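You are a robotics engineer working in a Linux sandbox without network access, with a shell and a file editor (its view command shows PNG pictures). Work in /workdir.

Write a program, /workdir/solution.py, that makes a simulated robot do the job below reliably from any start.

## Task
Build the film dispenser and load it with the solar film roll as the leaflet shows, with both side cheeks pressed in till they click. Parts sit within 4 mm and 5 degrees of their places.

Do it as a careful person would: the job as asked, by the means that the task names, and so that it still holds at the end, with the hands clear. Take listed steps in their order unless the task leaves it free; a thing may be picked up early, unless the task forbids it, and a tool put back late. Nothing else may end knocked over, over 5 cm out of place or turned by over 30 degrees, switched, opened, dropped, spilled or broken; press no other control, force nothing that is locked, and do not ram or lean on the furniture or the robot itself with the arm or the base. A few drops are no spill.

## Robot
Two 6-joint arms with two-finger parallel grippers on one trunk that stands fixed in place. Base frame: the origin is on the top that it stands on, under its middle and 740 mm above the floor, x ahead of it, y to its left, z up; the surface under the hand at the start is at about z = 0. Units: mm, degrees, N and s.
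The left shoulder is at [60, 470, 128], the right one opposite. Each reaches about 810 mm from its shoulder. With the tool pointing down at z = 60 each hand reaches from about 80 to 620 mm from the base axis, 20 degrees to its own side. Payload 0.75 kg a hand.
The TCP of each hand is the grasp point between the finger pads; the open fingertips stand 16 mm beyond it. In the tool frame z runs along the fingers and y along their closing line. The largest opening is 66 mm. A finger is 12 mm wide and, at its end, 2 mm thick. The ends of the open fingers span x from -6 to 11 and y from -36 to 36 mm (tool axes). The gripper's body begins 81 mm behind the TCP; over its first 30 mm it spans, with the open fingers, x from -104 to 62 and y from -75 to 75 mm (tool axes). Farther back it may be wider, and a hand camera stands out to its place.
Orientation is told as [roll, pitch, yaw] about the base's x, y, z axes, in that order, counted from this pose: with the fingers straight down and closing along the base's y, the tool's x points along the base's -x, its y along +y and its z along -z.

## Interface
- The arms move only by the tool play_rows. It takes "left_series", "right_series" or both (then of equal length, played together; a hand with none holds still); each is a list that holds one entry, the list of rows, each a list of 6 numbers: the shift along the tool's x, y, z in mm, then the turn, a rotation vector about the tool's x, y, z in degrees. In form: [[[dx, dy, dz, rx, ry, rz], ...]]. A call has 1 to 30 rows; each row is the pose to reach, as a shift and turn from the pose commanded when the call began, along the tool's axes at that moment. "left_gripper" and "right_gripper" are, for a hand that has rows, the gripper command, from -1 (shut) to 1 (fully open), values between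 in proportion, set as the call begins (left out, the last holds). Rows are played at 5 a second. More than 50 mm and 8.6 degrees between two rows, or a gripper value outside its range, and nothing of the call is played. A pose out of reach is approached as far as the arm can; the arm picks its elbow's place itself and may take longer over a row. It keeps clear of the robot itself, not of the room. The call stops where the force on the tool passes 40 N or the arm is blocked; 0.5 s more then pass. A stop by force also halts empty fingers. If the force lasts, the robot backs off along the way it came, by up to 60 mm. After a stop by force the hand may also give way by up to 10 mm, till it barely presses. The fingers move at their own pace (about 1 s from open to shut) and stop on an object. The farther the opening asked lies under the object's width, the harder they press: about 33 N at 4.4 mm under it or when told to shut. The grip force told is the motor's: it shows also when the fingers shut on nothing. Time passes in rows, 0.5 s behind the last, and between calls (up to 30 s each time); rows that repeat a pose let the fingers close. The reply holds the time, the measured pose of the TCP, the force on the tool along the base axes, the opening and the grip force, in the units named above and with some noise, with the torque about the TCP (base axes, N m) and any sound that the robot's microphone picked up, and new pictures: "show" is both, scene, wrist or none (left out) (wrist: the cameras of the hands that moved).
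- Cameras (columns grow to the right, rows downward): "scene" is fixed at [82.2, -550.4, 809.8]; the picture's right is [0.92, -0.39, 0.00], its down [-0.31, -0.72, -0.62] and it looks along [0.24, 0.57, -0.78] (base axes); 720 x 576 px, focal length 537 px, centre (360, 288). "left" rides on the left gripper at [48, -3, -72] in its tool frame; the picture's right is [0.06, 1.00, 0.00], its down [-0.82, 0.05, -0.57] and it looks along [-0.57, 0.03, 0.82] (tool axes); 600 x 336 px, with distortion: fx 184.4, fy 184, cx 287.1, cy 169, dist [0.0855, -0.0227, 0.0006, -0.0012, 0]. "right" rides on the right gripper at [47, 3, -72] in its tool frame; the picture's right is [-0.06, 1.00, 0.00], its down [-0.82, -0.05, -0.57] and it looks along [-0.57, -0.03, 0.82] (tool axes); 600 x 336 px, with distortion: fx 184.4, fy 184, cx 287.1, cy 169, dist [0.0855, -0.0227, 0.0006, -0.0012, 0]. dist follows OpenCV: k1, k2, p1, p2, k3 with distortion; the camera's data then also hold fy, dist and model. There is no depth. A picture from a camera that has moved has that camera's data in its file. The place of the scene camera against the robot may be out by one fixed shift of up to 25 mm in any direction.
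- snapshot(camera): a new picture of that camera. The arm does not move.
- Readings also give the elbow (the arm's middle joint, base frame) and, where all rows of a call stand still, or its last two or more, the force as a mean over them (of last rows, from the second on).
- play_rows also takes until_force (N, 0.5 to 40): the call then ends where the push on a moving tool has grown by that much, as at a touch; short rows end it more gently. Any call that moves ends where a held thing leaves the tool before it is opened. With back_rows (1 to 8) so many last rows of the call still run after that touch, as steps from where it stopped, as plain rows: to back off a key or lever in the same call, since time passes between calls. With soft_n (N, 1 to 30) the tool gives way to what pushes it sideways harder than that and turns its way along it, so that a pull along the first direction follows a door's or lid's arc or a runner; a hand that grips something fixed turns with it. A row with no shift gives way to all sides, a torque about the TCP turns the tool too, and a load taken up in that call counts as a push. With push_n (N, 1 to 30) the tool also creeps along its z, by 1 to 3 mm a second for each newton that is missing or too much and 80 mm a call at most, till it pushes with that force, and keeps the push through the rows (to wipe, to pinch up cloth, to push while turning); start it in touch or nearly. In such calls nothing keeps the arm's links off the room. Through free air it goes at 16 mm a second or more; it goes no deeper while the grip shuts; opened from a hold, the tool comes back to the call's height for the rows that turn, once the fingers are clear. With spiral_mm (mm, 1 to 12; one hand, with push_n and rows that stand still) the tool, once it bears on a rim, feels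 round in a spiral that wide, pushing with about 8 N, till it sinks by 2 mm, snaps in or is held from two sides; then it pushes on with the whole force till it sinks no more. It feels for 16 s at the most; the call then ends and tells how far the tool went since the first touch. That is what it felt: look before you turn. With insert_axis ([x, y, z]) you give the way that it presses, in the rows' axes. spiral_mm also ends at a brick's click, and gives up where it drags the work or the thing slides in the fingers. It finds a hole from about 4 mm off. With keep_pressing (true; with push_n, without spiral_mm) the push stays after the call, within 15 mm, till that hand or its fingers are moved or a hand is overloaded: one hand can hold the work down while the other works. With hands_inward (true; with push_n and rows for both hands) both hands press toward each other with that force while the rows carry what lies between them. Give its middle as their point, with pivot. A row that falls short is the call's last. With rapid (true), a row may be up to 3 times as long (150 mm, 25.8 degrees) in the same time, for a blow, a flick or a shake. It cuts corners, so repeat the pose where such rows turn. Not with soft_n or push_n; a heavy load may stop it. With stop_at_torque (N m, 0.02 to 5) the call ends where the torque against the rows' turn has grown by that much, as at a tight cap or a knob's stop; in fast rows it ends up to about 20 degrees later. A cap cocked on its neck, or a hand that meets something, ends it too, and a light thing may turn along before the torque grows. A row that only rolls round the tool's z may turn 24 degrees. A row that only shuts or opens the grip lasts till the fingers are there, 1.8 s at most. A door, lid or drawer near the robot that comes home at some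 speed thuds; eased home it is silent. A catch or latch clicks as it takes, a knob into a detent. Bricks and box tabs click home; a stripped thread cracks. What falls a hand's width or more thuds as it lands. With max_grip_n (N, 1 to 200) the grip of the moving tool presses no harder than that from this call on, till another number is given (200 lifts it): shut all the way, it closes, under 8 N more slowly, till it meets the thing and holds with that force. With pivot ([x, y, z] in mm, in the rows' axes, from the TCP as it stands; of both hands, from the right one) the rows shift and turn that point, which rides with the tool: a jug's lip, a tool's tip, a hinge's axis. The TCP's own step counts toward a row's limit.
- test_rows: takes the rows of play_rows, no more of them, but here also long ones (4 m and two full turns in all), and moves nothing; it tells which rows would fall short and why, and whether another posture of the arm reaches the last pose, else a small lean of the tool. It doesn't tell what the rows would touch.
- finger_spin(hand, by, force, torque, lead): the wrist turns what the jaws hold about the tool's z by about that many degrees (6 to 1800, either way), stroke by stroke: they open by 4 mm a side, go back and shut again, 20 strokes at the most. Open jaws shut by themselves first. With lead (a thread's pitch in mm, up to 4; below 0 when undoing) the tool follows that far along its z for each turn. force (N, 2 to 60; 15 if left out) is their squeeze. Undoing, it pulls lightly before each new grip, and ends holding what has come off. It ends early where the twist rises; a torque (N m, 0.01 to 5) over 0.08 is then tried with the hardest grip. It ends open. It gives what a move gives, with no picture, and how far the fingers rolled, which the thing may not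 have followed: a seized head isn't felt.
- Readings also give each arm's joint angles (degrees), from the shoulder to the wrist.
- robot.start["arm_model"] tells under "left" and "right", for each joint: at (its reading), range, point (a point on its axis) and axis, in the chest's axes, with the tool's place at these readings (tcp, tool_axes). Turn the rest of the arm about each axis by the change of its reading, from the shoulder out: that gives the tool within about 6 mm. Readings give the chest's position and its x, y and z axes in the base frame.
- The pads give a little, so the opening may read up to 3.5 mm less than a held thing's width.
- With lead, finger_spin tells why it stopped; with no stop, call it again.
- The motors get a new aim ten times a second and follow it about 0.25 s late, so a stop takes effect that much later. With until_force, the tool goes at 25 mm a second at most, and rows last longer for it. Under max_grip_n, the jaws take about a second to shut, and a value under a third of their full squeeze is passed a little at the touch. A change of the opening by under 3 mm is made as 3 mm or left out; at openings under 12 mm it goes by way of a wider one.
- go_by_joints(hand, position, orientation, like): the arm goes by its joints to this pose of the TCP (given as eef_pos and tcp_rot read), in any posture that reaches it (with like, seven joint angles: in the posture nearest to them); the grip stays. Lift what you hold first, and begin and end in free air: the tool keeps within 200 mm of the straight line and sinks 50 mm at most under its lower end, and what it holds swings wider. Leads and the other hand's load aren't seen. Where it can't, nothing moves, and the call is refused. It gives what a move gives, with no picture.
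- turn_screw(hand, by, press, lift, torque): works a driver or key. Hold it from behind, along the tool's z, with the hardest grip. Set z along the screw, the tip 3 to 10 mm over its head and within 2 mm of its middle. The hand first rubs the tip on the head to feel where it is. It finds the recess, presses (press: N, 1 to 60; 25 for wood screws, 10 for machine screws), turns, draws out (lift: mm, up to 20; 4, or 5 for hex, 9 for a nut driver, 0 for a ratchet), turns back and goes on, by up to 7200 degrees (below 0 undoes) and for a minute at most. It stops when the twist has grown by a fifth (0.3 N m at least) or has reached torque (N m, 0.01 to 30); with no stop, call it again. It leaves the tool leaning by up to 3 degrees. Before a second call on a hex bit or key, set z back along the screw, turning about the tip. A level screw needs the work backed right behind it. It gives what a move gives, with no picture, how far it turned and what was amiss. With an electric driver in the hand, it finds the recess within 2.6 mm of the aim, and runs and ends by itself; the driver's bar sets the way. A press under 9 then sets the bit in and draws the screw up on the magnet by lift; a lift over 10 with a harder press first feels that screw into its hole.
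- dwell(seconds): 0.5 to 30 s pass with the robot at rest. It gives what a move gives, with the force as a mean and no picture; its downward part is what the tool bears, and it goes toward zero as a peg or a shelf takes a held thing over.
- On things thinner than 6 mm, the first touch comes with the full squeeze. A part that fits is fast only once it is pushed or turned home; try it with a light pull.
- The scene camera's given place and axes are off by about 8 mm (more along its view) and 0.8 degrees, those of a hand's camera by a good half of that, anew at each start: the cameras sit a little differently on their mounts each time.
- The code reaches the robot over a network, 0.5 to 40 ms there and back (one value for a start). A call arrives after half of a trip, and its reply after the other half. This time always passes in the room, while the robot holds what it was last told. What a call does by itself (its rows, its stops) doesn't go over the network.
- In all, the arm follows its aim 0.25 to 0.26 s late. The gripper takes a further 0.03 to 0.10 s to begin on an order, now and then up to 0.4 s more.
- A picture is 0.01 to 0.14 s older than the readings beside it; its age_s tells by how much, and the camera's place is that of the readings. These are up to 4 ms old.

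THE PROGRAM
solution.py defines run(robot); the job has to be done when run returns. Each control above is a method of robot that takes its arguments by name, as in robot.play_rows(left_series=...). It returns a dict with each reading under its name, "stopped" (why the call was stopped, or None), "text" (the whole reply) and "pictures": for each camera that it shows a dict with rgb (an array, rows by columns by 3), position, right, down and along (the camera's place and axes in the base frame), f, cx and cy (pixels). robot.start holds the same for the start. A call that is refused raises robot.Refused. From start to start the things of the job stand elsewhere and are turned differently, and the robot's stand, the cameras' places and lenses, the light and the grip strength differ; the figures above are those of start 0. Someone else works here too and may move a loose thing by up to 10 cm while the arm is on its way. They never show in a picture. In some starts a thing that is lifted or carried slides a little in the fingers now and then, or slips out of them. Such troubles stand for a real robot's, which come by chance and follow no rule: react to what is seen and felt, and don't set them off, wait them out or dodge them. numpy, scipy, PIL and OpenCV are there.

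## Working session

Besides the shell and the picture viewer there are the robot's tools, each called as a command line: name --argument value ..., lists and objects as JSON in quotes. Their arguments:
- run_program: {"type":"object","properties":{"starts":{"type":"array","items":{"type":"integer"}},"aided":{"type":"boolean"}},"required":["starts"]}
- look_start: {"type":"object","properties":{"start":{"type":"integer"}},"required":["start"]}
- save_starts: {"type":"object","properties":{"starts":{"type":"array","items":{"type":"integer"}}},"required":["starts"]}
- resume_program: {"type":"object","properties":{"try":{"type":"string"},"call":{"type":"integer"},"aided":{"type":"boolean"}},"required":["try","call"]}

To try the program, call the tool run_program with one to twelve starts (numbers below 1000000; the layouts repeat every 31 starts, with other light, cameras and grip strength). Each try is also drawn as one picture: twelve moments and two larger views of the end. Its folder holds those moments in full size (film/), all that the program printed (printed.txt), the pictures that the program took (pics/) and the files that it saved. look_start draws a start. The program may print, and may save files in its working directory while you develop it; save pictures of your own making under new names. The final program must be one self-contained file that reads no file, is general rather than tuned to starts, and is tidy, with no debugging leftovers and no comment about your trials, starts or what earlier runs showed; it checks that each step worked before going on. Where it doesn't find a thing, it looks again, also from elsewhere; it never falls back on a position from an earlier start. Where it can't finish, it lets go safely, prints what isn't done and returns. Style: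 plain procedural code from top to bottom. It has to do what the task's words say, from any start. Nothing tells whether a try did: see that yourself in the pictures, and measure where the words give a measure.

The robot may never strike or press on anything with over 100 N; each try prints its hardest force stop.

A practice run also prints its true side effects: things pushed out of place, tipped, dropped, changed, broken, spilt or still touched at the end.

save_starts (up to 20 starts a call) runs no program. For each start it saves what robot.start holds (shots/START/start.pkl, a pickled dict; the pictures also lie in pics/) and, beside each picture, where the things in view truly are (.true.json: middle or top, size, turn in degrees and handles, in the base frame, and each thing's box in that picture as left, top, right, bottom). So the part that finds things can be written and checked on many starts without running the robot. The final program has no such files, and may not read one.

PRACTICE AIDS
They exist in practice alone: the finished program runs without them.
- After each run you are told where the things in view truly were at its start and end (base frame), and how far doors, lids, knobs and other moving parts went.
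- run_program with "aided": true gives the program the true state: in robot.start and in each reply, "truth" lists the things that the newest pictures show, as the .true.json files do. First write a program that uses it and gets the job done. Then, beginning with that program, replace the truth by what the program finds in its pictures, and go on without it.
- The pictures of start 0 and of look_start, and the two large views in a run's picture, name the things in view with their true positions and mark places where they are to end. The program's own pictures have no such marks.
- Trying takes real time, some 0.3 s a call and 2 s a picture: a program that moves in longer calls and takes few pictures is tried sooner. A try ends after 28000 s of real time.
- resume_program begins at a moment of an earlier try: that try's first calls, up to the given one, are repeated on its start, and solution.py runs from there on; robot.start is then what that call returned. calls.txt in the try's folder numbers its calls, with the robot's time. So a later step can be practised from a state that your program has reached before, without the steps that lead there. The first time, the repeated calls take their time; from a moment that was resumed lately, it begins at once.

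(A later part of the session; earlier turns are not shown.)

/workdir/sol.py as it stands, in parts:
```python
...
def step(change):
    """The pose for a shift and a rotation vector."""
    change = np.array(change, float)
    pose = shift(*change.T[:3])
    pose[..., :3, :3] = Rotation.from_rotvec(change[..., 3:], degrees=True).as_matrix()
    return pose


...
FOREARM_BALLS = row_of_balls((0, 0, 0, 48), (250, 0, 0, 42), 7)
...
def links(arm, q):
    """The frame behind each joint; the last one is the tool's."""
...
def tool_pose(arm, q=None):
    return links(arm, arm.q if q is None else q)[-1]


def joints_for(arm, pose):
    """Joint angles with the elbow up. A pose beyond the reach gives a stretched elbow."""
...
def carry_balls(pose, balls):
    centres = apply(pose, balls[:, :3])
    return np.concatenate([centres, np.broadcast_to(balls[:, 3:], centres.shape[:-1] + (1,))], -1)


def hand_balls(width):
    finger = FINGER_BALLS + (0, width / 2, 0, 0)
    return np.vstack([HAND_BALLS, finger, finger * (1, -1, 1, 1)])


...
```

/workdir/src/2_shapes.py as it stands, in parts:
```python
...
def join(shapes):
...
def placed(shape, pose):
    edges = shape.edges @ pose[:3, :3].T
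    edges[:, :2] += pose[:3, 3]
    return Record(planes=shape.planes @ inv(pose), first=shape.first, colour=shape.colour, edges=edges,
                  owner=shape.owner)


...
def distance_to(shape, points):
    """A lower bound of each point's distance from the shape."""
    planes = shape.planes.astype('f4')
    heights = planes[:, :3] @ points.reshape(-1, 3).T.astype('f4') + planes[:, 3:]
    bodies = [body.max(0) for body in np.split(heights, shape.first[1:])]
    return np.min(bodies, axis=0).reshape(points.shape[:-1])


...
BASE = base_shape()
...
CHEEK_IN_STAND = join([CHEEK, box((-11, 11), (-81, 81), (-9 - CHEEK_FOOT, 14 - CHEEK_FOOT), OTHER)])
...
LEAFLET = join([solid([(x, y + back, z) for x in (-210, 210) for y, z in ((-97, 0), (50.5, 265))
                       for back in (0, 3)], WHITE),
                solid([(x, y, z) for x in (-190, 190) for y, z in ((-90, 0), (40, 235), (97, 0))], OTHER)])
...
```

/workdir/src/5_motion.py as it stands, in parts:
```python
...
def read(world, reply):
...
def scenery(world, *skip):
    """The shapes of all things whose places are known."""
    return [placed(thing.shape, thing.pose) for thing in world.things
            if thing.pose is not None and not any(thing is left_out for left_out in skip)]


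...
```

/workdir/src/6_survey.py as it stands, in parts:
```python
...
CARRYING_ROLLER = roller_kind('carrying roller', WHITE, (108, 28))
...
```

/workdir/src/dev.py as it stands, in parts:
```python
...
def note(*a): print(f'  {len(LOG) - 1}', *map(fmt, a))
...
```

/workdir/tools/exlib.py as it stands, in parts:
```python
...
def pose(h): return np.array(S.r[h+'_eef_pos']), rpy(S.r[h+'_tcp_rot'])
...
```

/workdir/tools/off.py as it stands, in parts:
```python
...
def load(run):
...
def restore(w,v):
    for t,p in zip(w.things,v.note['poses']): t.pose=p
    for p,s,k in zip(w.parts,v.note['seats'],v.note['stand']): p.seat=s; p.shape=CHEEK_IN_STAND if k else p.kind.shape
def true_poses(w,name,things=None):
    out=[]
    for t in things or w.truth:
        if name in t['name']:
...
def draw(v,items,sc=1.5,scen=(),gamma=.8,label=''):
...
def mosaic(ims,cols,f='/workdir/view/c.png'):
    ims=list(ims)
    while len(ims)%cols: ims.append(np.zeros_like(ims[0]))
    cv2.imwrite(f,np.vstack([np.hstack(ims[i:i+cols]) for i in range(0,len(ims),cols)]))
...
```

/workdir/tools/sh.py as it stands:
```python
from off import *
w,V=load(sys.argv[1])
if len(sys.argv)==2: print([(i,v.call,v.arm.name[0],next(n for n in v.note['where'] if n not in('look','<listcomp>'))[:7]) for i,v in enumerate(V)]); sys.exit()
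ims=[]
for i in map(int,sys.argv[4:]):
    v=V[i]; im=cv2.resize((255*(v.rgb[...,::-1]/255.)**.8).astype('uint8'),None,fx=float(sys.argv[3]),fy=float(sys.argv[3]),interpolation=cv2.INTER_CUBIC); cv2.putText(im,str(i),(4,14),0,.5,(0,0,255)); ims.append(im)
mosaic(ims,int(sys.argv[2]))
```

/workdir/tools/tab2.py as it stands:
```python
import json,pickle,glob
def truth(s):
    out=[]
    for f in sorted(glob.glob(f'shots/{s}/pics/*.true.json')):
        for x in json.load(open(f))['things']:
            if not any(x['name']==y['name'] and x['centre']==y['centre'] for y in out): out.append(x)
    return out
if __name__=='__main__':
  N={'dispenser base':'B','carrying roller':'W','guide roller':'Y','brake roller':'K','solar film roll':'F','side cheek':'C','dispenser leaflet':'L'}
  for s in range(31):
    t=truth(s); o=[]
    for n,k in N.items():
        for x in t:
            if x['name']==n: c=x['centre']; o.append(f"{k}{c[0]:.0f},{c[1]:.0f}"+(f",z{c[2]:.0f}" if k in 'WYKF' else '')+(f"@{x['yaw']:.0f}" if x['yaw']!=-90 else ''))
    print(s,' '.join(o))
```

run_program --starts '[12,2,15,30]'

```text
start 12: the program ran to its end; ended at 906 s after 349 calls; force stops 0; side effects: fd carry1 is still touched; picture: runs/013_start12/film.png
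truly, at the start (base frame, mm): dispenser base middle [260.0, -44.0, 12.0], turned -163.0 degrees; carrying roller middle [108.0, 220.0, 11.0], turned 150.0 degrees; guide roller middle [313.0, 300.0, 20.0], turned -90.0 degrees; brake roller middle [368.0, 300.0, 20.0], turned -90.0 degrees; carrying roller middle [552.0, 391.0, 11.0], turned -90.0 degrees; solar film roll middle [425.0, -446.0, 27.0], turned -6.0 degrees; side cheek middle [405.0, -275.0, 69.0], turned -90.0 degrees; side cheek middle [405.0, -345.0, 69.0], turned -90.0 degrees; dispenser leaflet middle [590.0, 17.0, 133.0], turned -84.0 degrees
truly, at the end (base frame, mm): dispenser base middle [260.0, -44.0, 12.0], turned -163.0 degrees; carrying roller middle [267.0, -68.0, 43.0], turned -163.0 degrees; guide roller middle [313.0, 300.0, 20.0], turned -90.0 degrees; brake roller middle [368.0, 300.0, 20.0], turned -90.0 degrees; carrying roller middle [438.0, 472.0, 286.0], turned -180.0 degrees; solar film roll middle [425.0, -446.0, 27.0], turned -6.0 degrees; side cheek middle [139.0, -85.0, 69.0], turned 17.0 degrees; side cheek middle [383.0, -9.0, 69.0], turned -163.0 degrees; roller wax tub middle [650.0, 530.0, 45.0], turned -72.0 degrees; core plug box middle [660.0, -540.0, 26.0], turned -99.0 degrees; dispenser leaflet middle [462.0, -137.0, 97.0], turned -102.0 degrees
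  227 shut 21.3 0.3 0.2 -0.2 0.2 0.1 0.2
  236 part 0.7 0.6 0.5 -0.0 1.8 0.0 n116 sh0.64 sup0.31 sd 1.8 0.1 0.8
  236 base 0.0 0.0 0.3 0.1 -0.0 -0.0 n176 sh0.48 sup0.51 sd 1.1 0.5 0.9
While fitting the carrying roller: the base is not where it was.
  248 locate base 260.0 -46.7 0.3 0.2 -0.3 -162.7 n480 sh0.61 sup0.58 sd 0.9 0.8 0.8
  251 locate base 259.8 -46.8 0.4 0.2 -0.3 -162.8 n649 sh0.61 sup0.60 sd 0.7 0.7 0.7
  254 locate base 260.0 -46.8 0.2 0.3 -0.3 -162.7 n894 sh0.62 sup0.61 sd 0.6 0.6 0.6
  262 part -0.2 0.4 -1.4 -0.0 0.2 -0.3 n156 sh0.68 sup0.37 sd 0.2 0.1 0.7
  262 base 0.4 0.2 0.6 0.0 0.0 -0.0 n120 sh0.37 sup0.46 sd 1.2 0.6 1.2
While fitting the carrying roller: the base is not where it was.
  272 locate base 259.7 -46.8 0.6 0.4 -0.3 -162.8 n502 sh0.67 sup0.70 sd 0.9 0.8 0.8
  279 part 0.6 0.1 -1.0 -0.0 -0.1 -0.0 n122 sh0.57 sup0.36 sd 1.3 0.2 0.8
  279 base -1.1 0.2 1.0 0.1 0.1 -0.1 n170 sh0.52 sup0.52 sd 1.1 0.5 1.0
  279 miss 14.9 1.1 -1.7 -0.1 4.0 -0.2
  285 part 1.4 -0.2 -0.5 -0.0 -0.1 -0.0 n134 sh0.63 sup0.45 sd 1.2 0.1 0.7
  285 base -0.2 0.1 1.0 0.1 0.1 -0.0 n175 sh0.53 sup0.52 sd 1.1 0.6 1.0
  285 miss 1.6 -0.5 -0.5 -0.1 -0.1 -0.1
  291 part 2.4 0.2 1.7 0.0 1.2 -0.2 n89 sh0.45 sup0.12 sd 1.6 0.1 0.8
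  291 base 0.1 -0.1 0.1 0.1 0.0 -0.0 n146 sh0.47 sup0.48 sd 0.9 0.3 0.3
While fitting the carrying roller: the base is not where it was.
  302 locate base 259.8 -46.9 0.1 0.3 -0.3 -162.7 n368 sh0.48 sup0.35 sd 0.9 0.8 0.8
  306 locate base 259.8 -47.0 0.5 0.3 -0.3 -162.7 n623 sh0.51 sup0.44 sd 0.7 0.7 0.7
  308 locate base 260.0 -47.0 0.4 0.3 -0.3 -162.8 n906 sh0.55 sup0.51 sd 0.6 0.6 0.6
  323 locate base 259.8 -46.9 0.4 0.3 -0.3 -162.8 n1460 sh0.52 sup0.50 sd 0.4 0.4 0.5
While fitting the carrying roller: the base was not found.
  336 locate base 259.5 -46.9 0.5 0.1 -0.2 -162.8 n372 sh0.45 sup0.36 sd 0.7 0.8 1.0
While fitting the carrying roller: the base was not found.
  349 locate base 259.5 -46.9 0.3 0.1 -0.2 -162.7 n360 sh0.43 sup0.35 sd 0.7 0.8 1.0
While fitting the carrying roller: the base was not found.
Traceback (most recent call last):
  File "solution.py", line 1314, in run
    try: _run(Spy(robot))
         ~~~~^^^^^^^^^^^^
  File "solution.py", line 1276, in run
    install(world, kind, seat)
    ~~~~~~~^^^^^^^^^^^^^^^^^^^
  File "solution.py", line 1266, in install
    raise Trouble(f'the {kind.name} could not be fitted')
<run_path>.Trouble: the carrying roller could not be fitted

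calls 350 pictures 104 cpu 109 time 905.6

start 2: the program ran to its end; ended at 1020 s after 478 calls; force stops 0; side effects: fd roll is still touched; picture: runs/013_start2/film.png
truly, at the start (base frame, mm): dispenser base middle [334.0, -65.0, 12.0], turned 20.0 degrees; carrying roller middle [146.0, 220.0, 11.0], turned -58.0 degrees; guide roller middle [363.0, 250.0, 20.0], turned -90.0 degrees; brake roller middle [418.0, 250.0, 20.0], turned -90.0 degrees; carrying roller middle [473.0, 250.0, 20.0], turned -90.0 degrees; solar film roll middle [295.0, -380.0, 36.0], turned -90.0 degrees; side cheek middle [455.0, -325.0, 69.0], turned -90.0 degrees; side cheek middle [455.0, -395.0, 69.0], turned -90.0 degrees; dispenser leaflet middle [654.0, -83.0, 133.0], turned -88.0 degrees
truly, at the end (base frame, mm): dispenser base middle [334.0, -65.0, 12.0], turned 20.0 degrees; carrying roller middle [327.0, -42.0, 43.0], turned 20.0 degrees; guide roller middle [354.0, -119.0, 43.0], turned -160.0 degrees; brake roller middle [418.0, 250.0, 20.0], turned -90.0 degrees; carrying roller middle [340.0, -84.0, 43.0], turned -160.0 degrees; solar film roll middle [334.0, -62.0, 165.0], turned -161.0 degrees; side cheek middle [213.0, -106.0, 69.0], turned -160.0 degrees; side cheek middle [454.0, -20.0, 69.0], turned -160.0 degrees; dispenser leaflet middle [654.0, -83.0, 133.0], turned -88.0 degrees
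.5 -0.7 0.7 1.2
  461 part 0.2 -0.4 1.0 -0.0 0.2 -0.1 n110 sh0.50 sup0.45 sd 1.2 0.2 0.3
  461 base 0.2 -0.2 -0.1 0.1 -0.0 0.0 n318 sh0.87 sup0.72 sd 1.2 0.9 0.7
  461 miss 0.7 0.4 -1.7 0.2 -0.1 -0.4
  464 part 0.2 -0.2 -0.2 0.0 0.2 -0.3 n103 sh0.49 sup0.41 sd 1.2 0.2 0.4
  464 base -0.0 -0.6 -0.5 0.1 -0.1 0.1 n312 sh0.87 sup0.74 sd 1.2 0.9 0.7
While fitting the film roll: the film roll cannot be made out in the hand.
  475 part -1.1 0.0 -0.5 0.0 -0.7 -0.1 n114 sh0.52 sup0.47 sd 1.1 0.2 0.3
  475 base -0.5 0.6 0.5 -0.1 0.0 -0.3 n273 sh0.93 sup0.87 sd 1.2 0.9 0.8
  475 miss -1.2 -1.8 -0.1 -0.3 -0.6 0.1
Traceback (most recent call last):
  File "solution.py", line 1314, in run
    try: _run(Spy(robot))
         ~~~~^^^^^^^^^^^^
  File "solution.py", line 1276, in run
    install(world, kind, seat)
    ~~~~~~~^^^^^^^^^^^^^^^^^^^
  File "solution.py", line 1260, in install
    put_in(world, arm, plan.seat)
    ~~~~~~^^^^^^^^^^^^^^^^^^^^^^^
  File "solution.py", line 1199, in put_in
    home = line_up(world, arm, seat, leave.turn, kind.gates[1], 1.7)
  File "solution.py", line 1151, in line_up
    found, base = sight(world, arm, part, part.kind.spread_in_hand)
                  ~~~~~^^^^^^^^^^^^^^^^^^^^^^^^^^^^^^^^^^^^^^^^^^^^
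  File "solution.py", line 1135, in sight
    found, base = firm_fit(world, views, [guess(part.shape, part.pose, spread),
                  ~~~~~~~~^^^^^^^^^^^^^^^^^^^^^^^^^^^^^^^^^^^^^^^^^^^^^^^^^^^^^
  File "solution.py", line 533, in firm_fit
    tries = [fit(views, [guess(item.shape, item.pose @ step(offset), wide)], others, trusted=views[0])[0]
             ~~~^^^^^^^^^^^^^^^^^^^^^^^^^^^^^^^^^^^^^^^^^^^^^^^^^^^^^^^^^^^^^^^^^^^^^^^^^^^^^^^^^^^^^^
  File "solution.py", line 490, in fit
    edge = outline(views[v], guesses[k].shape, pose, scenery + shapes[:k] + shapes[k + 1:])
  File "solution.py", line 409, in outline
    points = shape.edges[edges, 0] + spans * np.concatenate([(np.arange(n) + 0.5) / n for n in counts])[:, None]
                                             ~~~~~~~~~~~~~~^^^^^^^^^^^^^^^^^^^^^^^^^^^^^^^^^^^^^^^^^^^^
ValueError: need at least one array to concatenate

calls 479 pictures 140 cpu 92 time 1019.6

start 15: the program ran to its end; ended at 1212 s after 591 calls; force stops 1, the hardest at 40 N; side effects: fd brake is still touched; picture: runs/013_start15/film.png
truly, at the start (base frame, mm): dispenser base middle [298.0, -184.0, 12.0], turned -7.0 degrees; carrying roller middle [172.0, 144.0, 11.0], turned -78.0 degrees; guide roller middle [313.0, 200.0, 20.0], turned -90.0 degrees; brake roller middle [368.0, 200.0, 20.0], turned -90.0 degrees; carrying roller middle [491.0, 260.0, 11.0], turned -86.0 degrees; solar film roll middle [245.0, -430.0, 36.0], turned -90.0 degrees; side cheek middle [405.0, -375.0, 69.0], turned -90.0 degrees; side cheek middle [405.0, -445.0, 69.0], turned -90.0 degrees; dispenser leaflet middle [612.0, -121.0, 133.0], turned -90.0 degrees
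truly, at the end (base frame, mm): dispenser base middle [298.0, -184.0, 12.0], turned -7.0 degrees; guide roller middle [292.0, -242.0, 43.0], turned 173.0 degrees; brake roller middle [397.0, 150.0, 113.0], turned -93.0 degrees; carrying roller middle [302.0, -160.0, 43.0], turned 173.0 degrees; solar film roll middle [299.0, -182.0, 74.0], turned 173.0 degrees; side cheek middle [171.0, -166.0, 69.0], turned 173.0 degrees; side cheek middle [425.0, -197.0, 69.0], turned -7.0 degrees; dispenser leaflet middle [612.0, -121.0, 133.0], turned -90.0 degrees; roller wax tub middle [650.0, 430.0, 45.0], turned -72.0 degrees
2 0.1 -0.4 0.0 0.0 -0.1 n116 sh0.51 sup0.45 sd 1.2 0.2 0.4
  524 base -0.3 0.1 0.7 0.0 -0.0 -0.0 n193 sh0.81 sup0.69 sd 1.2 0.4 0.6
  524 miss 0.5 0.2 -0.4 -0.0 -0.3 -0.1
  527 part -0.2 0.1 0.1 0.0 0.1 0.3 n119 sh0.52 sup0.52 sd 1.1 0.2 0.4
  527 base 0.1 -0.0 0.7 0.1 -0.0 0.0 n193 sh0.82 sup0.71 sd 1.1 0.3 0.6
  527 miss -0.0 1.4 0.4 0.0 0.2 0.5
  533 part -0.2 0.2 0.1 0.0 -0.1 0.4 n117 sh0.51 sup0.52 sd 1.1 0.2 0.4
  533 base 0.0 -0.2 0.7 0.1 -0.1 -0.0 n196 sh0.83 sup0.69 sd 1.1 0.3 0.6
  533 miss 0.5 1.3 0.9 0.2 -0.2 0.6
  539 part -0.1 0.2 -0.2 0.0 -0.2 0.1 n116 sh0.52 sup0.53 sd 1.1 0.2 0.4
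  539 base 0.0 0.2 0.8 -0.0 -0.0 -0.1 n191 sh0.82 sup0.65 sd 1.0 0.3 0.6
  539 miss -1.0 -0.8 -0.5 -0.0 -0.0 0.6
  545 part -0.0 0.0 0.2 0.0 0.0 0.2 n122 sh0.54 sup0.52 sd 1.1 0.2 0.4
  545 base -0.2 -0.1 0.6 0.0 -0.1 0.1 n197 sh0.85 sup0.66 sd 1.1 0.3 0.6
  545 miss 1.0 0.9 0.5 0.1 0.0 -0.3
  551 part -0.1 -0.4 0.2 0.0 -0.0 -0.0 n120 sh0.52 sup0.53 sd 1.1 0.2 0.4
  551 base -0.0 -0.1 0.8 -0.0 -0.1 0.1 n194 sh0.83 sup0.64 sd 1.1 0.4 0.6
  551 miss 0.8 0.7 0.4 0.2 0.1 -0.0
  556 in 0.5 -0.2 0.1 
  561 part 1.4 0.8 0.2 -0.0 -0.6 0.6 n143 sh0.81 sup0.77 sd 0.7 0.1 0.7
  561 base 0.8 0.2 0.4 0.3 -0.1 -0.1 n237 sh0.78 sup0.73 sd 0.4 0.1 0.3
  561 seated 0.7 0.9 -0.1 -0.3 -0.5 0.7
brake roller right 58 lean/slide/rolls 40 -40 0 0 
  574 above -2.6 1.3 -0.3 -0.0 0.3 0.2 n88 sh0.79 sup0.35 sd 3.7 0.1 1.4
  580 shut 21.3 -1.3 0.4 -0.8 -0.2 0.1 -0.1
While fitting the brake roller: the right hand has no clear way.
While fitting the brake roller: the right hand was stopped: stopped in row 5 (right hand): the force on the tool passed its limit at 40 N (the readings are from after the stop); the commanded pose is now the measured one.
While fitting the brake roller: the right hand has no clear way.
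While fitting the brake roller: the right hand has no clear way.
While fitting the brake roller: the right hand has no clear way.
While fitting the brake roller: the right hand has no clear way.
While fitting the brake roller: the right hand has no clear way.
Traceback (most recent call last):
  File "solution.py", line 1314, in run
    try: _run(Spy(robot))
         ~~~~^^^^^^^^^^^^
  File "solution.py", line 1276, in run
    install(world, kind, seat)
    ~~~~~~~^^^^^^^^^^^^^^^^^^^
  File "solution.py", line 1266, in install
    raise Trouble(f'the {kind.name} could not be fitted')
<run_path>.Trouble: the brake roller could not be fitted

calls 592 pictures 166 cpu 111 time 1212.2

start 30: the program ran to its end; ended at 477 s after 166 calls; force stops 0; side effects: none; picture: runs/013_start30/film.png
truly, at the start (base frame, mm): dispenser base middle [443.0, -27.0, 12.0], turned 90.0 degrees; carrying roller middle [265.0, 377.0, 11.0], turned 85.0 degrees; guide roller middle [363.0, 350.0, 20.0], turned -90.0 degrees; brake roller middle [418.0, 350.0, 20.0], turned -90.0 degrees; carrying roller middle [508.0, 277.0, 11.0], turned 88.0 degrees; solar film roll middle [221.0, -280.0, 34.0], turned 18.0 degrees; side cheek middle [455.0, -225.0, 69.0], turned -90.0 degrees; side cheek middle [455.0, -295.0, 69.0], turned -90.0 degrees; dispenser leaflet middle [663.0, 21.0, 133.0], turned -86.0 degrees
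truly, at the end (base frame, mm): dispenser base middle [443.0, -27.0, 12.0], turned 90.0 degrees; carrying roller middle [265.0, 377.0, 11.0], turned 85.0 degrees; guide roller middle [363.0, 350.0, 20.0], turned -90.0 degrees; brake roller middle [418.0, 350.0, 20.0], turned -90.0 degrees; carrying roller middle [508.0, 277.0, 11.0], turned 88.0 degrees; solar film roll middle [221.0, -280.0, 34.0], turned 18.0 degrees; side cheek middle [455.0, -225.0, 69.0], turned -90.0 degrees; side cheek middle [455.0, -295.0, 69.0], turned -90.0 degrees; core plug box middle [710.0, -490.0, 26.0], turned -99.0 degrees; dispenser leaflet middle [663.0, 21.0, 133.0], turned -86.0 degrees; roller wax tub middle [700.0, 580.0, 45.0], turned -72.0 degrees
-0.2 90.1 n497 sh0.85 sup0.71 sd 0.6 0.5 1.0
side cheek right 35 lean/slide/rolls 50 0 0 0 
  68 above -0.0 0.0 0.0 -0.0 -0.0 -0.1 n26 sh0.29 sup0.25 sd 1.5 0.2 0.8
While fitting the side cheek: the side cheek is not where it was.
  78 locate side cheek 456.9 -296.1 80.8 -0.1 0.3 -89.8 n127 sh0.93 sup0.91 sd 0.9 1.2 1.6
side cheek right 35 lean/slide/rolls 50 0 0 0 
  84 above 0.1 0.0 0.0 -0.0 -0.0 0.0 n28 sh0.31 sup0.25 sd 1.5 0.2 0.8
While fitting the side cheek: the side cheek is not where it was.
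  94 locate side cheek 456.6 -295.6 79.4 0.2 0.6 90.3 n114 sh0.70 sup0.66 sd 0.9 0.9 1.3
side cheek right 35 lean/slide/rolls 50 0 0 0 
  99 above -0.2 -0.0 -0.0 0.0 -0.0 -0.0 n25 sh0.27 sup0.22 sd 1.5 0.2 0.8
While fitting the side cheek: the side cheek is not where it was.
  109 locate side cheek 439.5 -296.1 80.2 0.1 0.2 89.9 n82 sh0.50 sup0.31 sd 0.9 1.0 2.4
  112 locate side cheek 439.2 -295.9 79.9 -0.2 0.2 -90.2 n112 sh0.45 sup0.33 sd 0.7 0.8 2.0
  115 locate side cheek 457.1 -296.2 78.7 -0.2 0.2 -89.9 n279 sh0.92 sup0.93 sd 0.6 0.6 1.1
side cheek right 35 lean/slide/rolls 50 0 0 0 
  120 above 0.0 0.6 0.0 0.2 -0.0 0.1 n21 sh0.81 sup0.00 sd 3.3 0.5 2.0
While fitting the side cheek: the side cheek is not where it was.
  130 locate side cheek 457.2 -296.7 80.1 0.4 0.2 90.2 n159 sh0.81 sup0.76 sd 0.9 1.0 1.8
side cheek right 35 lean/slide/rolls 50 0 0 0 
  136 above 0.1 -0.0 -0.0 -0.0 -0.1 -0.2 n29 sh0.32 sup0.27 sd 1.5 0.2 0.7
While fitting the side cheek: the side cheek is not where it was.
  146 locate side cheek 457.5 -296.2 80.8 -0.2 0.2 -89.9 n157 sh0.75 sup0.42 sd 0.9 1.0 2.4
side cheek right 35 lean/slide/rolls 50 0 0 0 
  151 above 0.1 0.0 0.0 -0.0 -0.0 0.1 n27 sh0.30 sup0.24 sd 1.6 0.2 0.8
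While fitting the side cheek: the side cheek is not where it was.
  161 locate side cheek 457.3 -296.6 79.2 -0.6 0.4 -90.0 n156 sh0.91 sup0.90 sd 0.9 0.9 1.4
side cheek right 35 lean/slide/rolls 50 0 0 0 
  166 above -0.0 -0.0 -0.1 0.0 -0.0 0.1 n29 sh0.31 sup0.26 sd 1.5 0.2 0.7
While fitting the side cheek: the side cheek is not where it was.
Traceback (most recent call last):
  File "solution.py", line 1314, in run
    try: _run(Spy(robot))
         ~~~~^^^^^^^^^^^^
  File "solution.py", line 1276, in run
    install(world, kind, seat)
    ~~~~~~~^^^^^^^^^^^^^^^^^^^
  File "solution.py", line 1266, in install
    raise Trouble(f'the {kind.name} could not be fitted')
<run_path>.Trouble: the side cheek could not be fitted

calls 167 pictures 46 cpu 59 time 477.2
```

View /workdir/runs/013_start12/film.png

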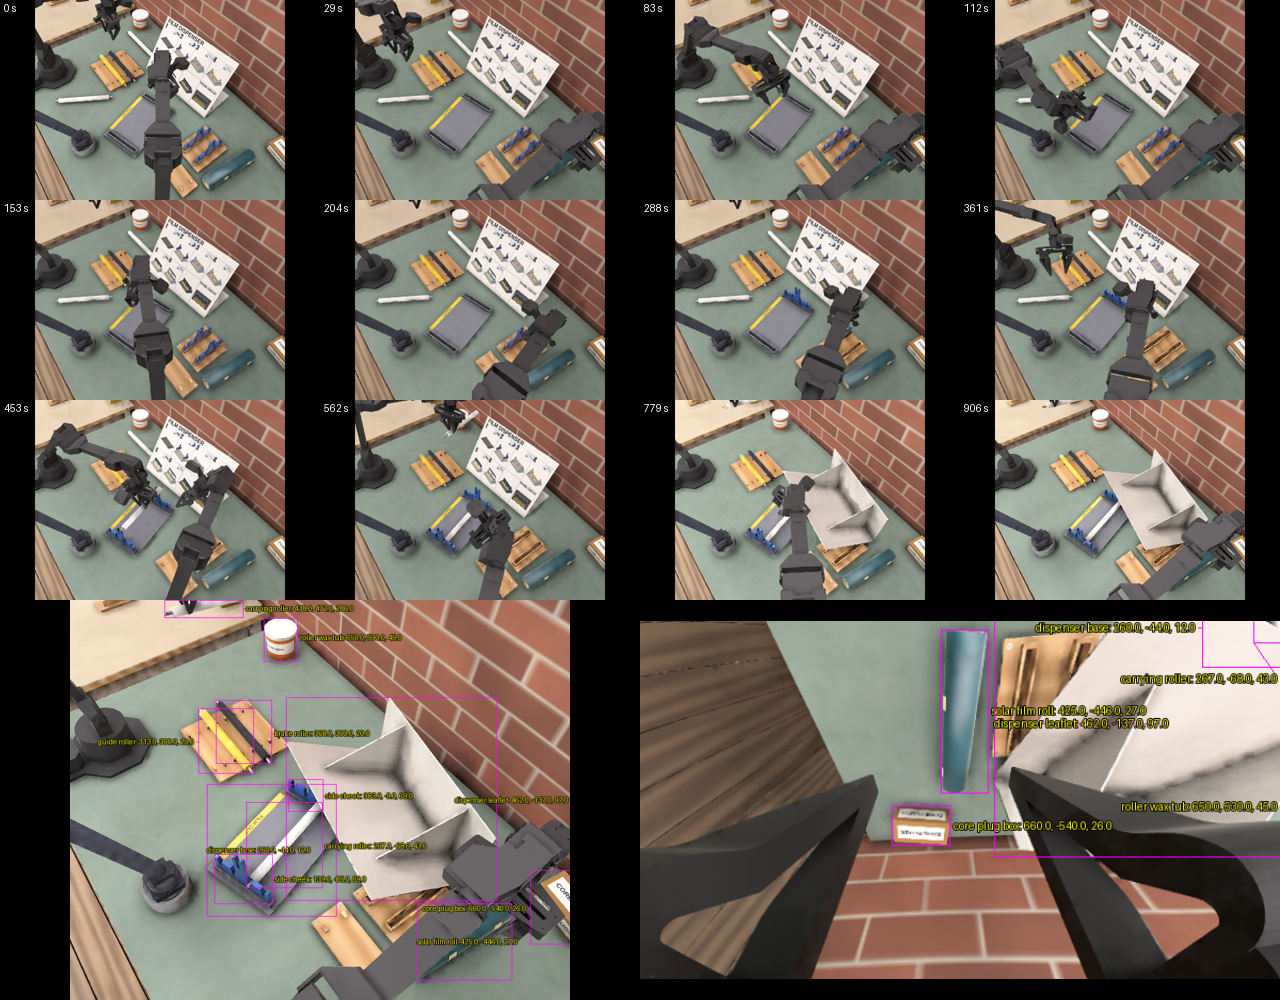

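```bash
cd /workdir; head -75 runs/013_start12/printed.txt | cut -c1-110; python3 tools/sh.py 013_start12 | tr -d "' " | cut -c400-2500
```

```text
  25 locate leaflet 593.7 17.0 2.0 -0.3 0.1 -83.7 n454 sh0.90 sup0.69 sd 0.7 0.6 0.6
  59 calibration 2.1 1.4 1.3 1.3 1.5 3.4 2.5 3.6 1.7 1.4 1.3 1.2 1.5 1.4 0.8 1.7 1.3 1.2 0.7 1.6 2.3
  59 locate side cheek 403.9 -347.4 82.8 -0.1 0.1 89.8 n378 sh0.77 sup0.76 sd 0.6 0.5 0.7
  59 locate side cheek 404.1 -277.2 82.5 -0.2 0.3 90.1 n388 sh0.72 sup0.68 sd 0.5 0.5 0.6
  59 locate carrying roller 106.9 218.4 11.2 -0.8 0.2 149.4 n635 sh0.94 sup0.72 sd 0.5 0.4 0.7
  59 locate carrying roller 552.3 389.1 11.8 -0.3 0.3 89.4 n329 sh0.98 sup0.88 sd 0.8 1.0 1.2
  59 locate guide roller 312.8 297.5 20.5 0.2 -0.2 90.0 n633 sh0.83 sup0.78 sd 0.5 0.4 0.7
  59 locate film roll 425.2 -447.8 29.8 1.4 -0.1 173.8 n331 sh0.81 sup0.65 sd 0.7 0.7 0.7
  59 locate brake roller 368.6 297.5 18.8 0.1 -0.1 90.0 n609 sh0.81 sup0.64 sd 0.5 0.5 0.9
side cheek right 7 lean/slide/rolls 10 0 0 0 
  64 above 0.3 1.0 1.1 -0.5 -0.0 -0.1 n108 sh0.74 sup0.62 sd 0.3 0.1 0.6
  69 shut 26.2 -0.8 -0.5 0.2 0.2 -0.2 -0.0
  77 part -0.4 0.6 -0.4 0.1 -0.1 0.1 n223 sh0.76 sup0.57 sd 0.2 0.1 0.2
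  77 base -0.4 0.9 0.9 0.1 0.1 0.0 n334 sh0.82 sup0.81 sd 0.1 0.3 0.5
  77 miss -1.5 3.7 1.4 0.6 0.0 0.1
  83 part 0.0 -0.2 -0.2 -0.0 -0.1 -0.1 n219 sh0.75 sup0.57 sd 0.2 0.1 0.2
  83 base -0.2 0.0 0.8 0.1 0.1 0.0 n335 sh0.83 sup0.82 sd 0.1 0.3 0.5
  83 miss -1.3 0.1 0.3 -0.1 0.1 0.1
  87 part 0.3 0.3 0.6 0.0 0.1 0.0 n199 sh0.69 sup0.52 sd 0.2 0.1 0.2
  87 base -0.0 0.0 1.0 0.0 0.2 0.0 n291 sh0.79 sup0.76 sd 0.1 0.3 0.4
  87 miss 0.7 -0.2 1.3 0.1 0.1 -0.1
  89 in -0.2 0.6 1.8 
  90 press 6 -0.1 0.2 1.6 0.4 -0.1 -0.4 
  91 press 12 -0.3 -0.2 1.2 0.8 0.3 -0.1 
  92 press 18 0.1 0.3 -0.0 1.2 0.5 -0.5 heard: snap
  98 part 0.3 -0.6 1.8 0.4 0.0 -0.3 n179 sh0.94 sup0.97 sd 0.2 0.1 0.5
  98 base 0.2 -0.1 0.9 0.0 0.1 -0.1 n217 sh0.75 sup0.66 sd 0.2 0.4 0.5
  98 seated -0.2 -0.8 0.5 0.4 -0.1 -0.1
side cheek right 0 lean/slide/rolls 0 0 0 0 
  107 above -0.0 1.1 1.2 -0.4 -0.1 -0.3 n106 sh0.82 sup0.80 sd 0.3 0.1 0.7
  112 shut 26.2 -0.2 -0.0 -0.5 -0.1 0.0 -0.2
  120 part -0.8 0.1 0.1 -0.1 -0.1 -0.0 n211 sh0.69 sup0.60 sd 0.2 0.1 0.2
  120 base 0.5 -1.2 0.1 0.1 0.0 0.0 n307 sh0.82 sup0.76 sd 0.2 0.3 0.5
  120 miss -2.4 2.3 -2.0 0.1 0.0 -0.3
  126 part 0.1 -0.1 0.0 0.0 -0.2 -0.1 n206 sh0.68 sup0.59 sd 0.2 0.1 0.2
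  126 base 0.2 -0.2 -0.3 0.1 0.1 0.1 n341 sh0.85 sup0.77 sd 0.2 0.3 0.5
  126 miss -0.9 0.2 0.6 -0.1 -0.2 0.1
  130 part -0.3 0.0 0.0 -0.1 0.0 -0.1 n208 sh0.70 sup0.58 sd 0.2 0.1 0.2
  130 base -0.7 0.3 0.2 0.1 0.1 -0.0 n195 sh0.69 sup0.65 sd 0.2 0.3 0.5
  130 miss -0.6 -0.6 1.3 -0.3 0.3 -0.1
While fitting the side cheek: something is in the way of the right hand.
  144 part 0.5 0.3 0.8 -2.4 -2.5 0.0 n148 sh0.61 sup0.53 sd 0.2 0.1 0.2
  144 base 0.6 0.1 -0.4 -0.1 -0.1 -0.0 n507 sh0.91 sup0.89 sd 0.2 0.3 0.4
  144 miss -0.2 0.9 0.1 -2.1 -2.6 0.4
  150 part -0.2 -0.1 -0.3 -0.1 0.0 -0.0 n129 sh0.53 sup0.41 sd 0.2 0.1 0.3
  150 base 0.1 0.1 -0.4 -0.1 -0.1 -0.0 n489 sh0.91 sup0.88 sd 0.2 0.3 0.4
  150 miss -0.2 0.9 -0.7 0.3 0.1 0.3
  154 part -0.0 0.1 0.2 0.2 0.1 -0.0 n143 sh0.59 sup0.48 sd 0.2 0.1 0.2
  154 base 0.1 0.3 -0.2 0.0 -0.1 -0.1 n429 sh0.85 sup0.80 sd 0.2 0.3 0.4
  154 miss 0.6 -0.1 0.0 -0.1 -0.1 0.1
  155 in 0.8 -0.1 1.7 
  156 press 6 -0.7 0.1 1.5 -0.3 -0.1 -0.2 
  157 press 12 -0.0 -0.1 0.4 -0.5 -0.3 -0.4 heard: snap
  163 part -0.1 -0.8 0.5 -0.1 0.4 -0.0 n142 sh0.86 sup0.77 sd 0.3 0.1 0.7
  163 base -0.8 -0.6 0.0 -0.0 -0.0 0.2 n373 sh0.84 sup0.75 sd 0.3 0.3 0.5
  163 seated 0.7 -0.7 0.4 -0.1 0.5 -0.2
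carrying roller left 12 lean/slide/rolls 5 0 0 12 
  173 above -1.0 0.1 0.5 -0.0 -0.1 0.0 n121 sh0.98 sup0.69 sd 2.5 0.1 1.6
  178 shut 21.1 -0.4 0.1 -0.9 0.1 -0.4 -0.1
  185 part 0.1 0.6 0.4 -0.0 -0.3 -0.2 n148 sh0.72 sup0.31 sd 1.2 0.1 0.6
  185 base 0.2 0.7 0.6 0.3 0.2 -0.1 n279 sh0.74 sup0.61 sd 1.0 0.3 0.8
  185 miss -2.0 0.0 2.0 -0.2 -0.6 0.3
  191 part -0.7 -0.2 -0.4 -0.0 -0.2 0.0 n140 sh0.78 sup0.66 sd 1.1 0.1 0.5
  191 base -0.2 -0.1 1.1 0.3 0.0 0.1 n245 sh0.68 sup0.60 sd 0.8 0.2 0.2
  191 miss -1.4 -0.2 -1.0 0.0 -0.1 -0.3
  197 part 0.2 0.4 0.3 -0.0 0.1 -0.0 n131 sh0.73 sup0.51 sd 1.4 0.1 0.6
  197 base -0.3 0.2 1.4 0.2 0.0 -0.0 n247 sh0.68 sup0.58 sd 0.8 0.2 0.2
  197 miss 1.0 0.6 1.1 0.1 0.1 -0.2
  199 in 0.5 -0.5 2.3 
  204 part 2.8 -0.1 0.5 0.0 1.5 0.3 n145 sh0.72 sup0.13 sd 1.7 0.2 0.7
  204 base -0.0 -0.2 1.1 0.2 0.1 0.1 n398 sh0.74 sup0.66 sd 0.4 0.1 0.3
  204 seated 1.6 -1.0 4.8 -0.2 2.6 0.5
While fitting the carrying roller: the carrying roller does not sit in its seat.
  216 locate carrying roller 261.0 17.7 9.7 -0.1 0.4 17.6 n64 sh0.88 sup0.55 sd 1.8 2.9 4.7
carrying roller left 12 lean/slide/rolls 5 0 0 12 
,76,r,sight),(25,77,l,sight),(26,82,r,sight),(27,83,l,sight),(28,86,r,sight),(29,87,l,sight),(30,97,r,sight),(31,98,l,sight),(32,107,r,take),(33,116,l,look_at),(34,119,r,sight),(35,120,l,sight),(36,125,r,sight),(37,126,l,sight),(38,129,r,sight),(39,130,l,sight),(40,140,l,look_at),(41,143,r,sight),(42,144,l,sight),(43,149,r,sight),(44,150,l,sight),(45,153,r,sight),(46,154,l,sight),(47,162,r,sight),(48,163,l,sight),(49,173,l,take),(50,182,r,look_at),(51,184,l,sight),(52,185,r,sight),(53,190,l,sight),(54,191,r,sight),(55,196,l,sight),(56,197,r,sight),(57,203,l,sight),(58,204,r,sight),(59,213,r,look_at),(60,216,r,look_at),(61,221,l,take),(62,231,r,look_at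),(63,235,l,sight),(64,236,r,sight),(65,245,r,look_at),(66,248,r,look_at),(67,251,r,look_at),(68,254,r,look_at),(69,258,r,look_at),(70,261,l,sight),(71,262,r,sight),(72,269,r,look_at),(73,272,r,look_at),(74,275,r,look_at),(75,278,l,sight),(76,279,r,sight),(77,284,l,sight),(78,285,r,sight),(79,290,l,sight),(80,291,r,sight),(81,299,r,look_at),(82,302,r,look_at),(83,306,r,look_at),(84,308,r,look_at),(85,310,r,look_at),(86,313,r,sweep),(87,315,r,sweep),(88,317,r,sweep),(89,319,r,sweep),(90,322,r,sweep),(91,326,r,sweep),(92,328,r,sweep),(93,330,r,sweep),(94,332,r,sweep),(95,335,r,sweep),(96,339,r,sweep),(97,341,r,sweep),(98,343,r,sweep),(99,345,r,sweep),(100,348,r,sweep)]
```

```bash
cd /workdir; python3 - <<'E'
p='tools/off.py'; s=open(p).read()
s=s.replace("""    for p,s,k in zip(w.parts,v.note['seats'],v.note['stand']): p.seat=s; p.shape=CHEEK_IN_STAND if k else p.kind.shape
""","""    for p,s,k in zip(w.parts,v.note['seats'],v.note['stand']): p.seat=s; p.shape=CHEEK_IN_STAND if k else p.kind.shape
    w.base.shape=join([BASE]+[placed(p.kind.shape,p.seat) for p in w.parts if p.seat is not None])
def by_call(V,*calls): return [next(v for v in V if v.call==c) for c in calls]
""")
open(p,'w').write(s)
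E
cat > tools/t1.py <<'E'
from off import *
w,V=load('013_start12')
a,b=by_call(V,203,204); restore(w,b); p=[p for p in w.parts if p.kind is CARRYING_ROLLER and norm(p.pose[:2,3]-w.base.pose[:2,3])<80][0]
ims=[draw(v,[(p.shape,p.pose,scenery(w,p)),(w.base.shape,w.base.pose,scenery(w,w.base))],1.2) for v in (a,b)]
ims+=[draw(v,[],1.2) for v in by_call(V,275,279,291,299)]
mosaic(ims,2)
E
python3 tools/t1.py
```

```text
(no output)
```

View /workdir/view/c.png

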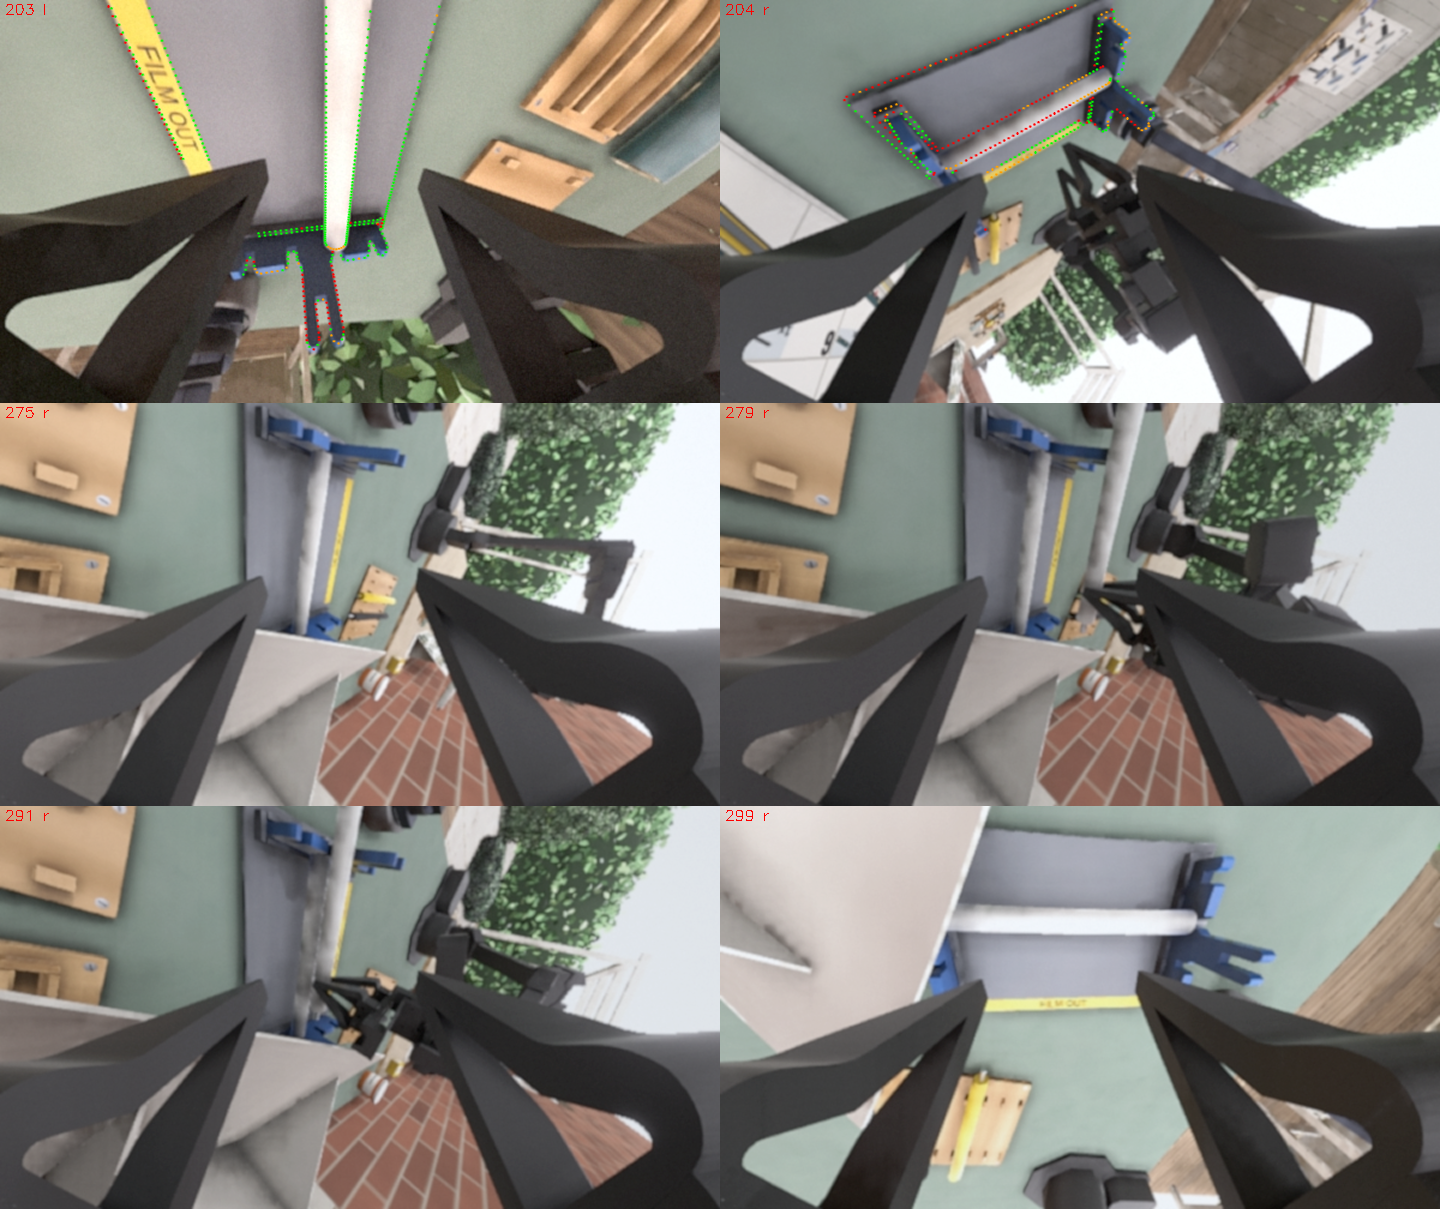

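```bash
cd /workdir; cat > tools/paths.py <<'E'
from off import *
w,V=load(sys.argv[1]); L=w.log; lo,hi=int(sys.argv[2]),int(sys.argv[3])
leaf=placed(LEAFLET,true_poses(w,'leaflet')[0])
for i in range(lo,hi):
    name,kw,r,_=L[i]; read(w,L[i-1][2])
    for a in w.arms:
        if a.name+'_series' in kw:
            rows=np.array(kw[a.name+'_series'][0]); 
            if abs(rows).max()<8: continue
            q=joints_for(a,tool_pose(a)@step(rows)); _,_,el,_,_,tool=links(a,q)
            b=np.concatenate([carry_balls(el,FOREARM_BALLS),carry_balls(tool,hand_balls(a.width))],-2)
            d=distance_to(leaf,b[...,:3])-b[...,3]; k=np.unravel_index(d.argmin(),d.shape)
            print(i,a.name[0],len(rows),'leaf gap',d.min().round(),'row',k[0],'ball',k[1],b[k].round(),'q',q[k[0]].round(),'w',a.width,[l for l in r['text'].split('\n') if not l.startswith(('left','right','chest','time'))] or '')
E
python3 tools/paths.py 013_start12 250 276
```

```text
250 r 14 leaf gap 171.0 row 10 ball 20 [ 411. -141.  250.   36.] q [48. 18. 78. 26. 86. 67.] w 66.0 
252 r 17 leaf gap 182.0 row 0 ball 20 [ 406. -147.  262.   36.] q [48. 16. 79. 24. 87. 67.] w 66.0 
253 r 17 leaf gap 250.0 row 1 ball 40 [305. -62. 167.   2.] q [ 66.  30.  57.  -8. 104. -12.] w 66.0 
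255 r 15 leaf gap 209.0 row 10 ball 40 [ 420. -217.  262.    2.] q [ 46.  16.  62. -17. 108. -38.] w 66.0 
256 r 14 leaf gap 200.0 row 0 ball 20 [ 462. -220.  386.   36.] q [ 30.   8.  70. -11. 106. -25.] w 66.0 
257 r 18 leaf gap 94.0 row 14 ball 20 [ 499. -306.  217.   36.] q [  9.  16.  98.  58. 104. -11.] w 66.0 
259 l 17 leaf gap 151.0 row 11 ball 26 [440. 270. 269.   2.] q [-28.   7.  71.  -2.  94.  37.] w 21.1 
260 l 16 leaf gap 152.0 row 0 ball 18 [469. 166. 345.  22.] q [-41.  19.  62.  -3.  91.  58.] w 21.1 
263 l 5 leaf gap 261.0 row 0 ball 22 [313. -38. 244.  18.] q [-67.  41.  40.  -5.  88.  96.] w 21.1 
264 l 17 leaf gap 130.0 row 16 ball 26 [463. 250. 262.   2.] q [-29.  14.  62.  -1.  97.  41.] w 21.1 
265 l 16 leaf gap 140.0 row 7 ball 20 [486. 373. 418.  36.] q [-10.  -2.  80.  -0.  98.  15.] w 21.1 
267 r 18 leaf gap 103.0 row 0 ball 20 [ 499. -301.  239.   36.] q [ 10.  14.  95.  56. 106.  -9.] w 66.0 
268 r 20 leaf gap 191.0 row 7 ball 20 [ 464. -218.  372.   36.] q [ 29.   5.  80.   4.  94. -12.] w 66.0 
270 r 15 leaf gap 240.0 row 12 ball 20 [362. -72. 317.  36.] q [60. 13. 78.  7. 84. 47.] w 66.0 
271 r 15 leaf gap 238.0 row 0 ball 20 [ 364. -103.  311.   36.] q [59. 12. 80.  7. 83. 63.] w 66.0 
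273 r 19 leaf gap 230.0 row 8 ball 20 [ 446. -349.  395.   36.] q [28. -4. 86.  3. 90. 55.] w 66.0 
274 r 16 leaf gap 214.0 row 8 ball 20 [ 422. -320.  325.   36.] q [ 12.  -9. 108.  35.  89. -19.] w 66.0 
```

```bash
cd /workdir; cat > tools/t1.py <<'E'
from off import *
w,V=load('013_start12')
leaf=true_poses(w,'leaflet')[0]
vs=by_call(V,231,236,245,248,251,254,258,261,262,269,272,275)
mosaic([draw(v,[(LEAFLET,leaf)],.8,label=str(w.log[v.call][2]['time'])) for v in vs],3)
for i in range(200,280):
    t=[l for l in w.log[i][2]['text'].split('\n') if not l.startswith(('left','right','chest','time'))]
    if t and 'picture' not in str(t): print(i,t)
E
python3 tools/t1.py
```

```text
(no output)
```

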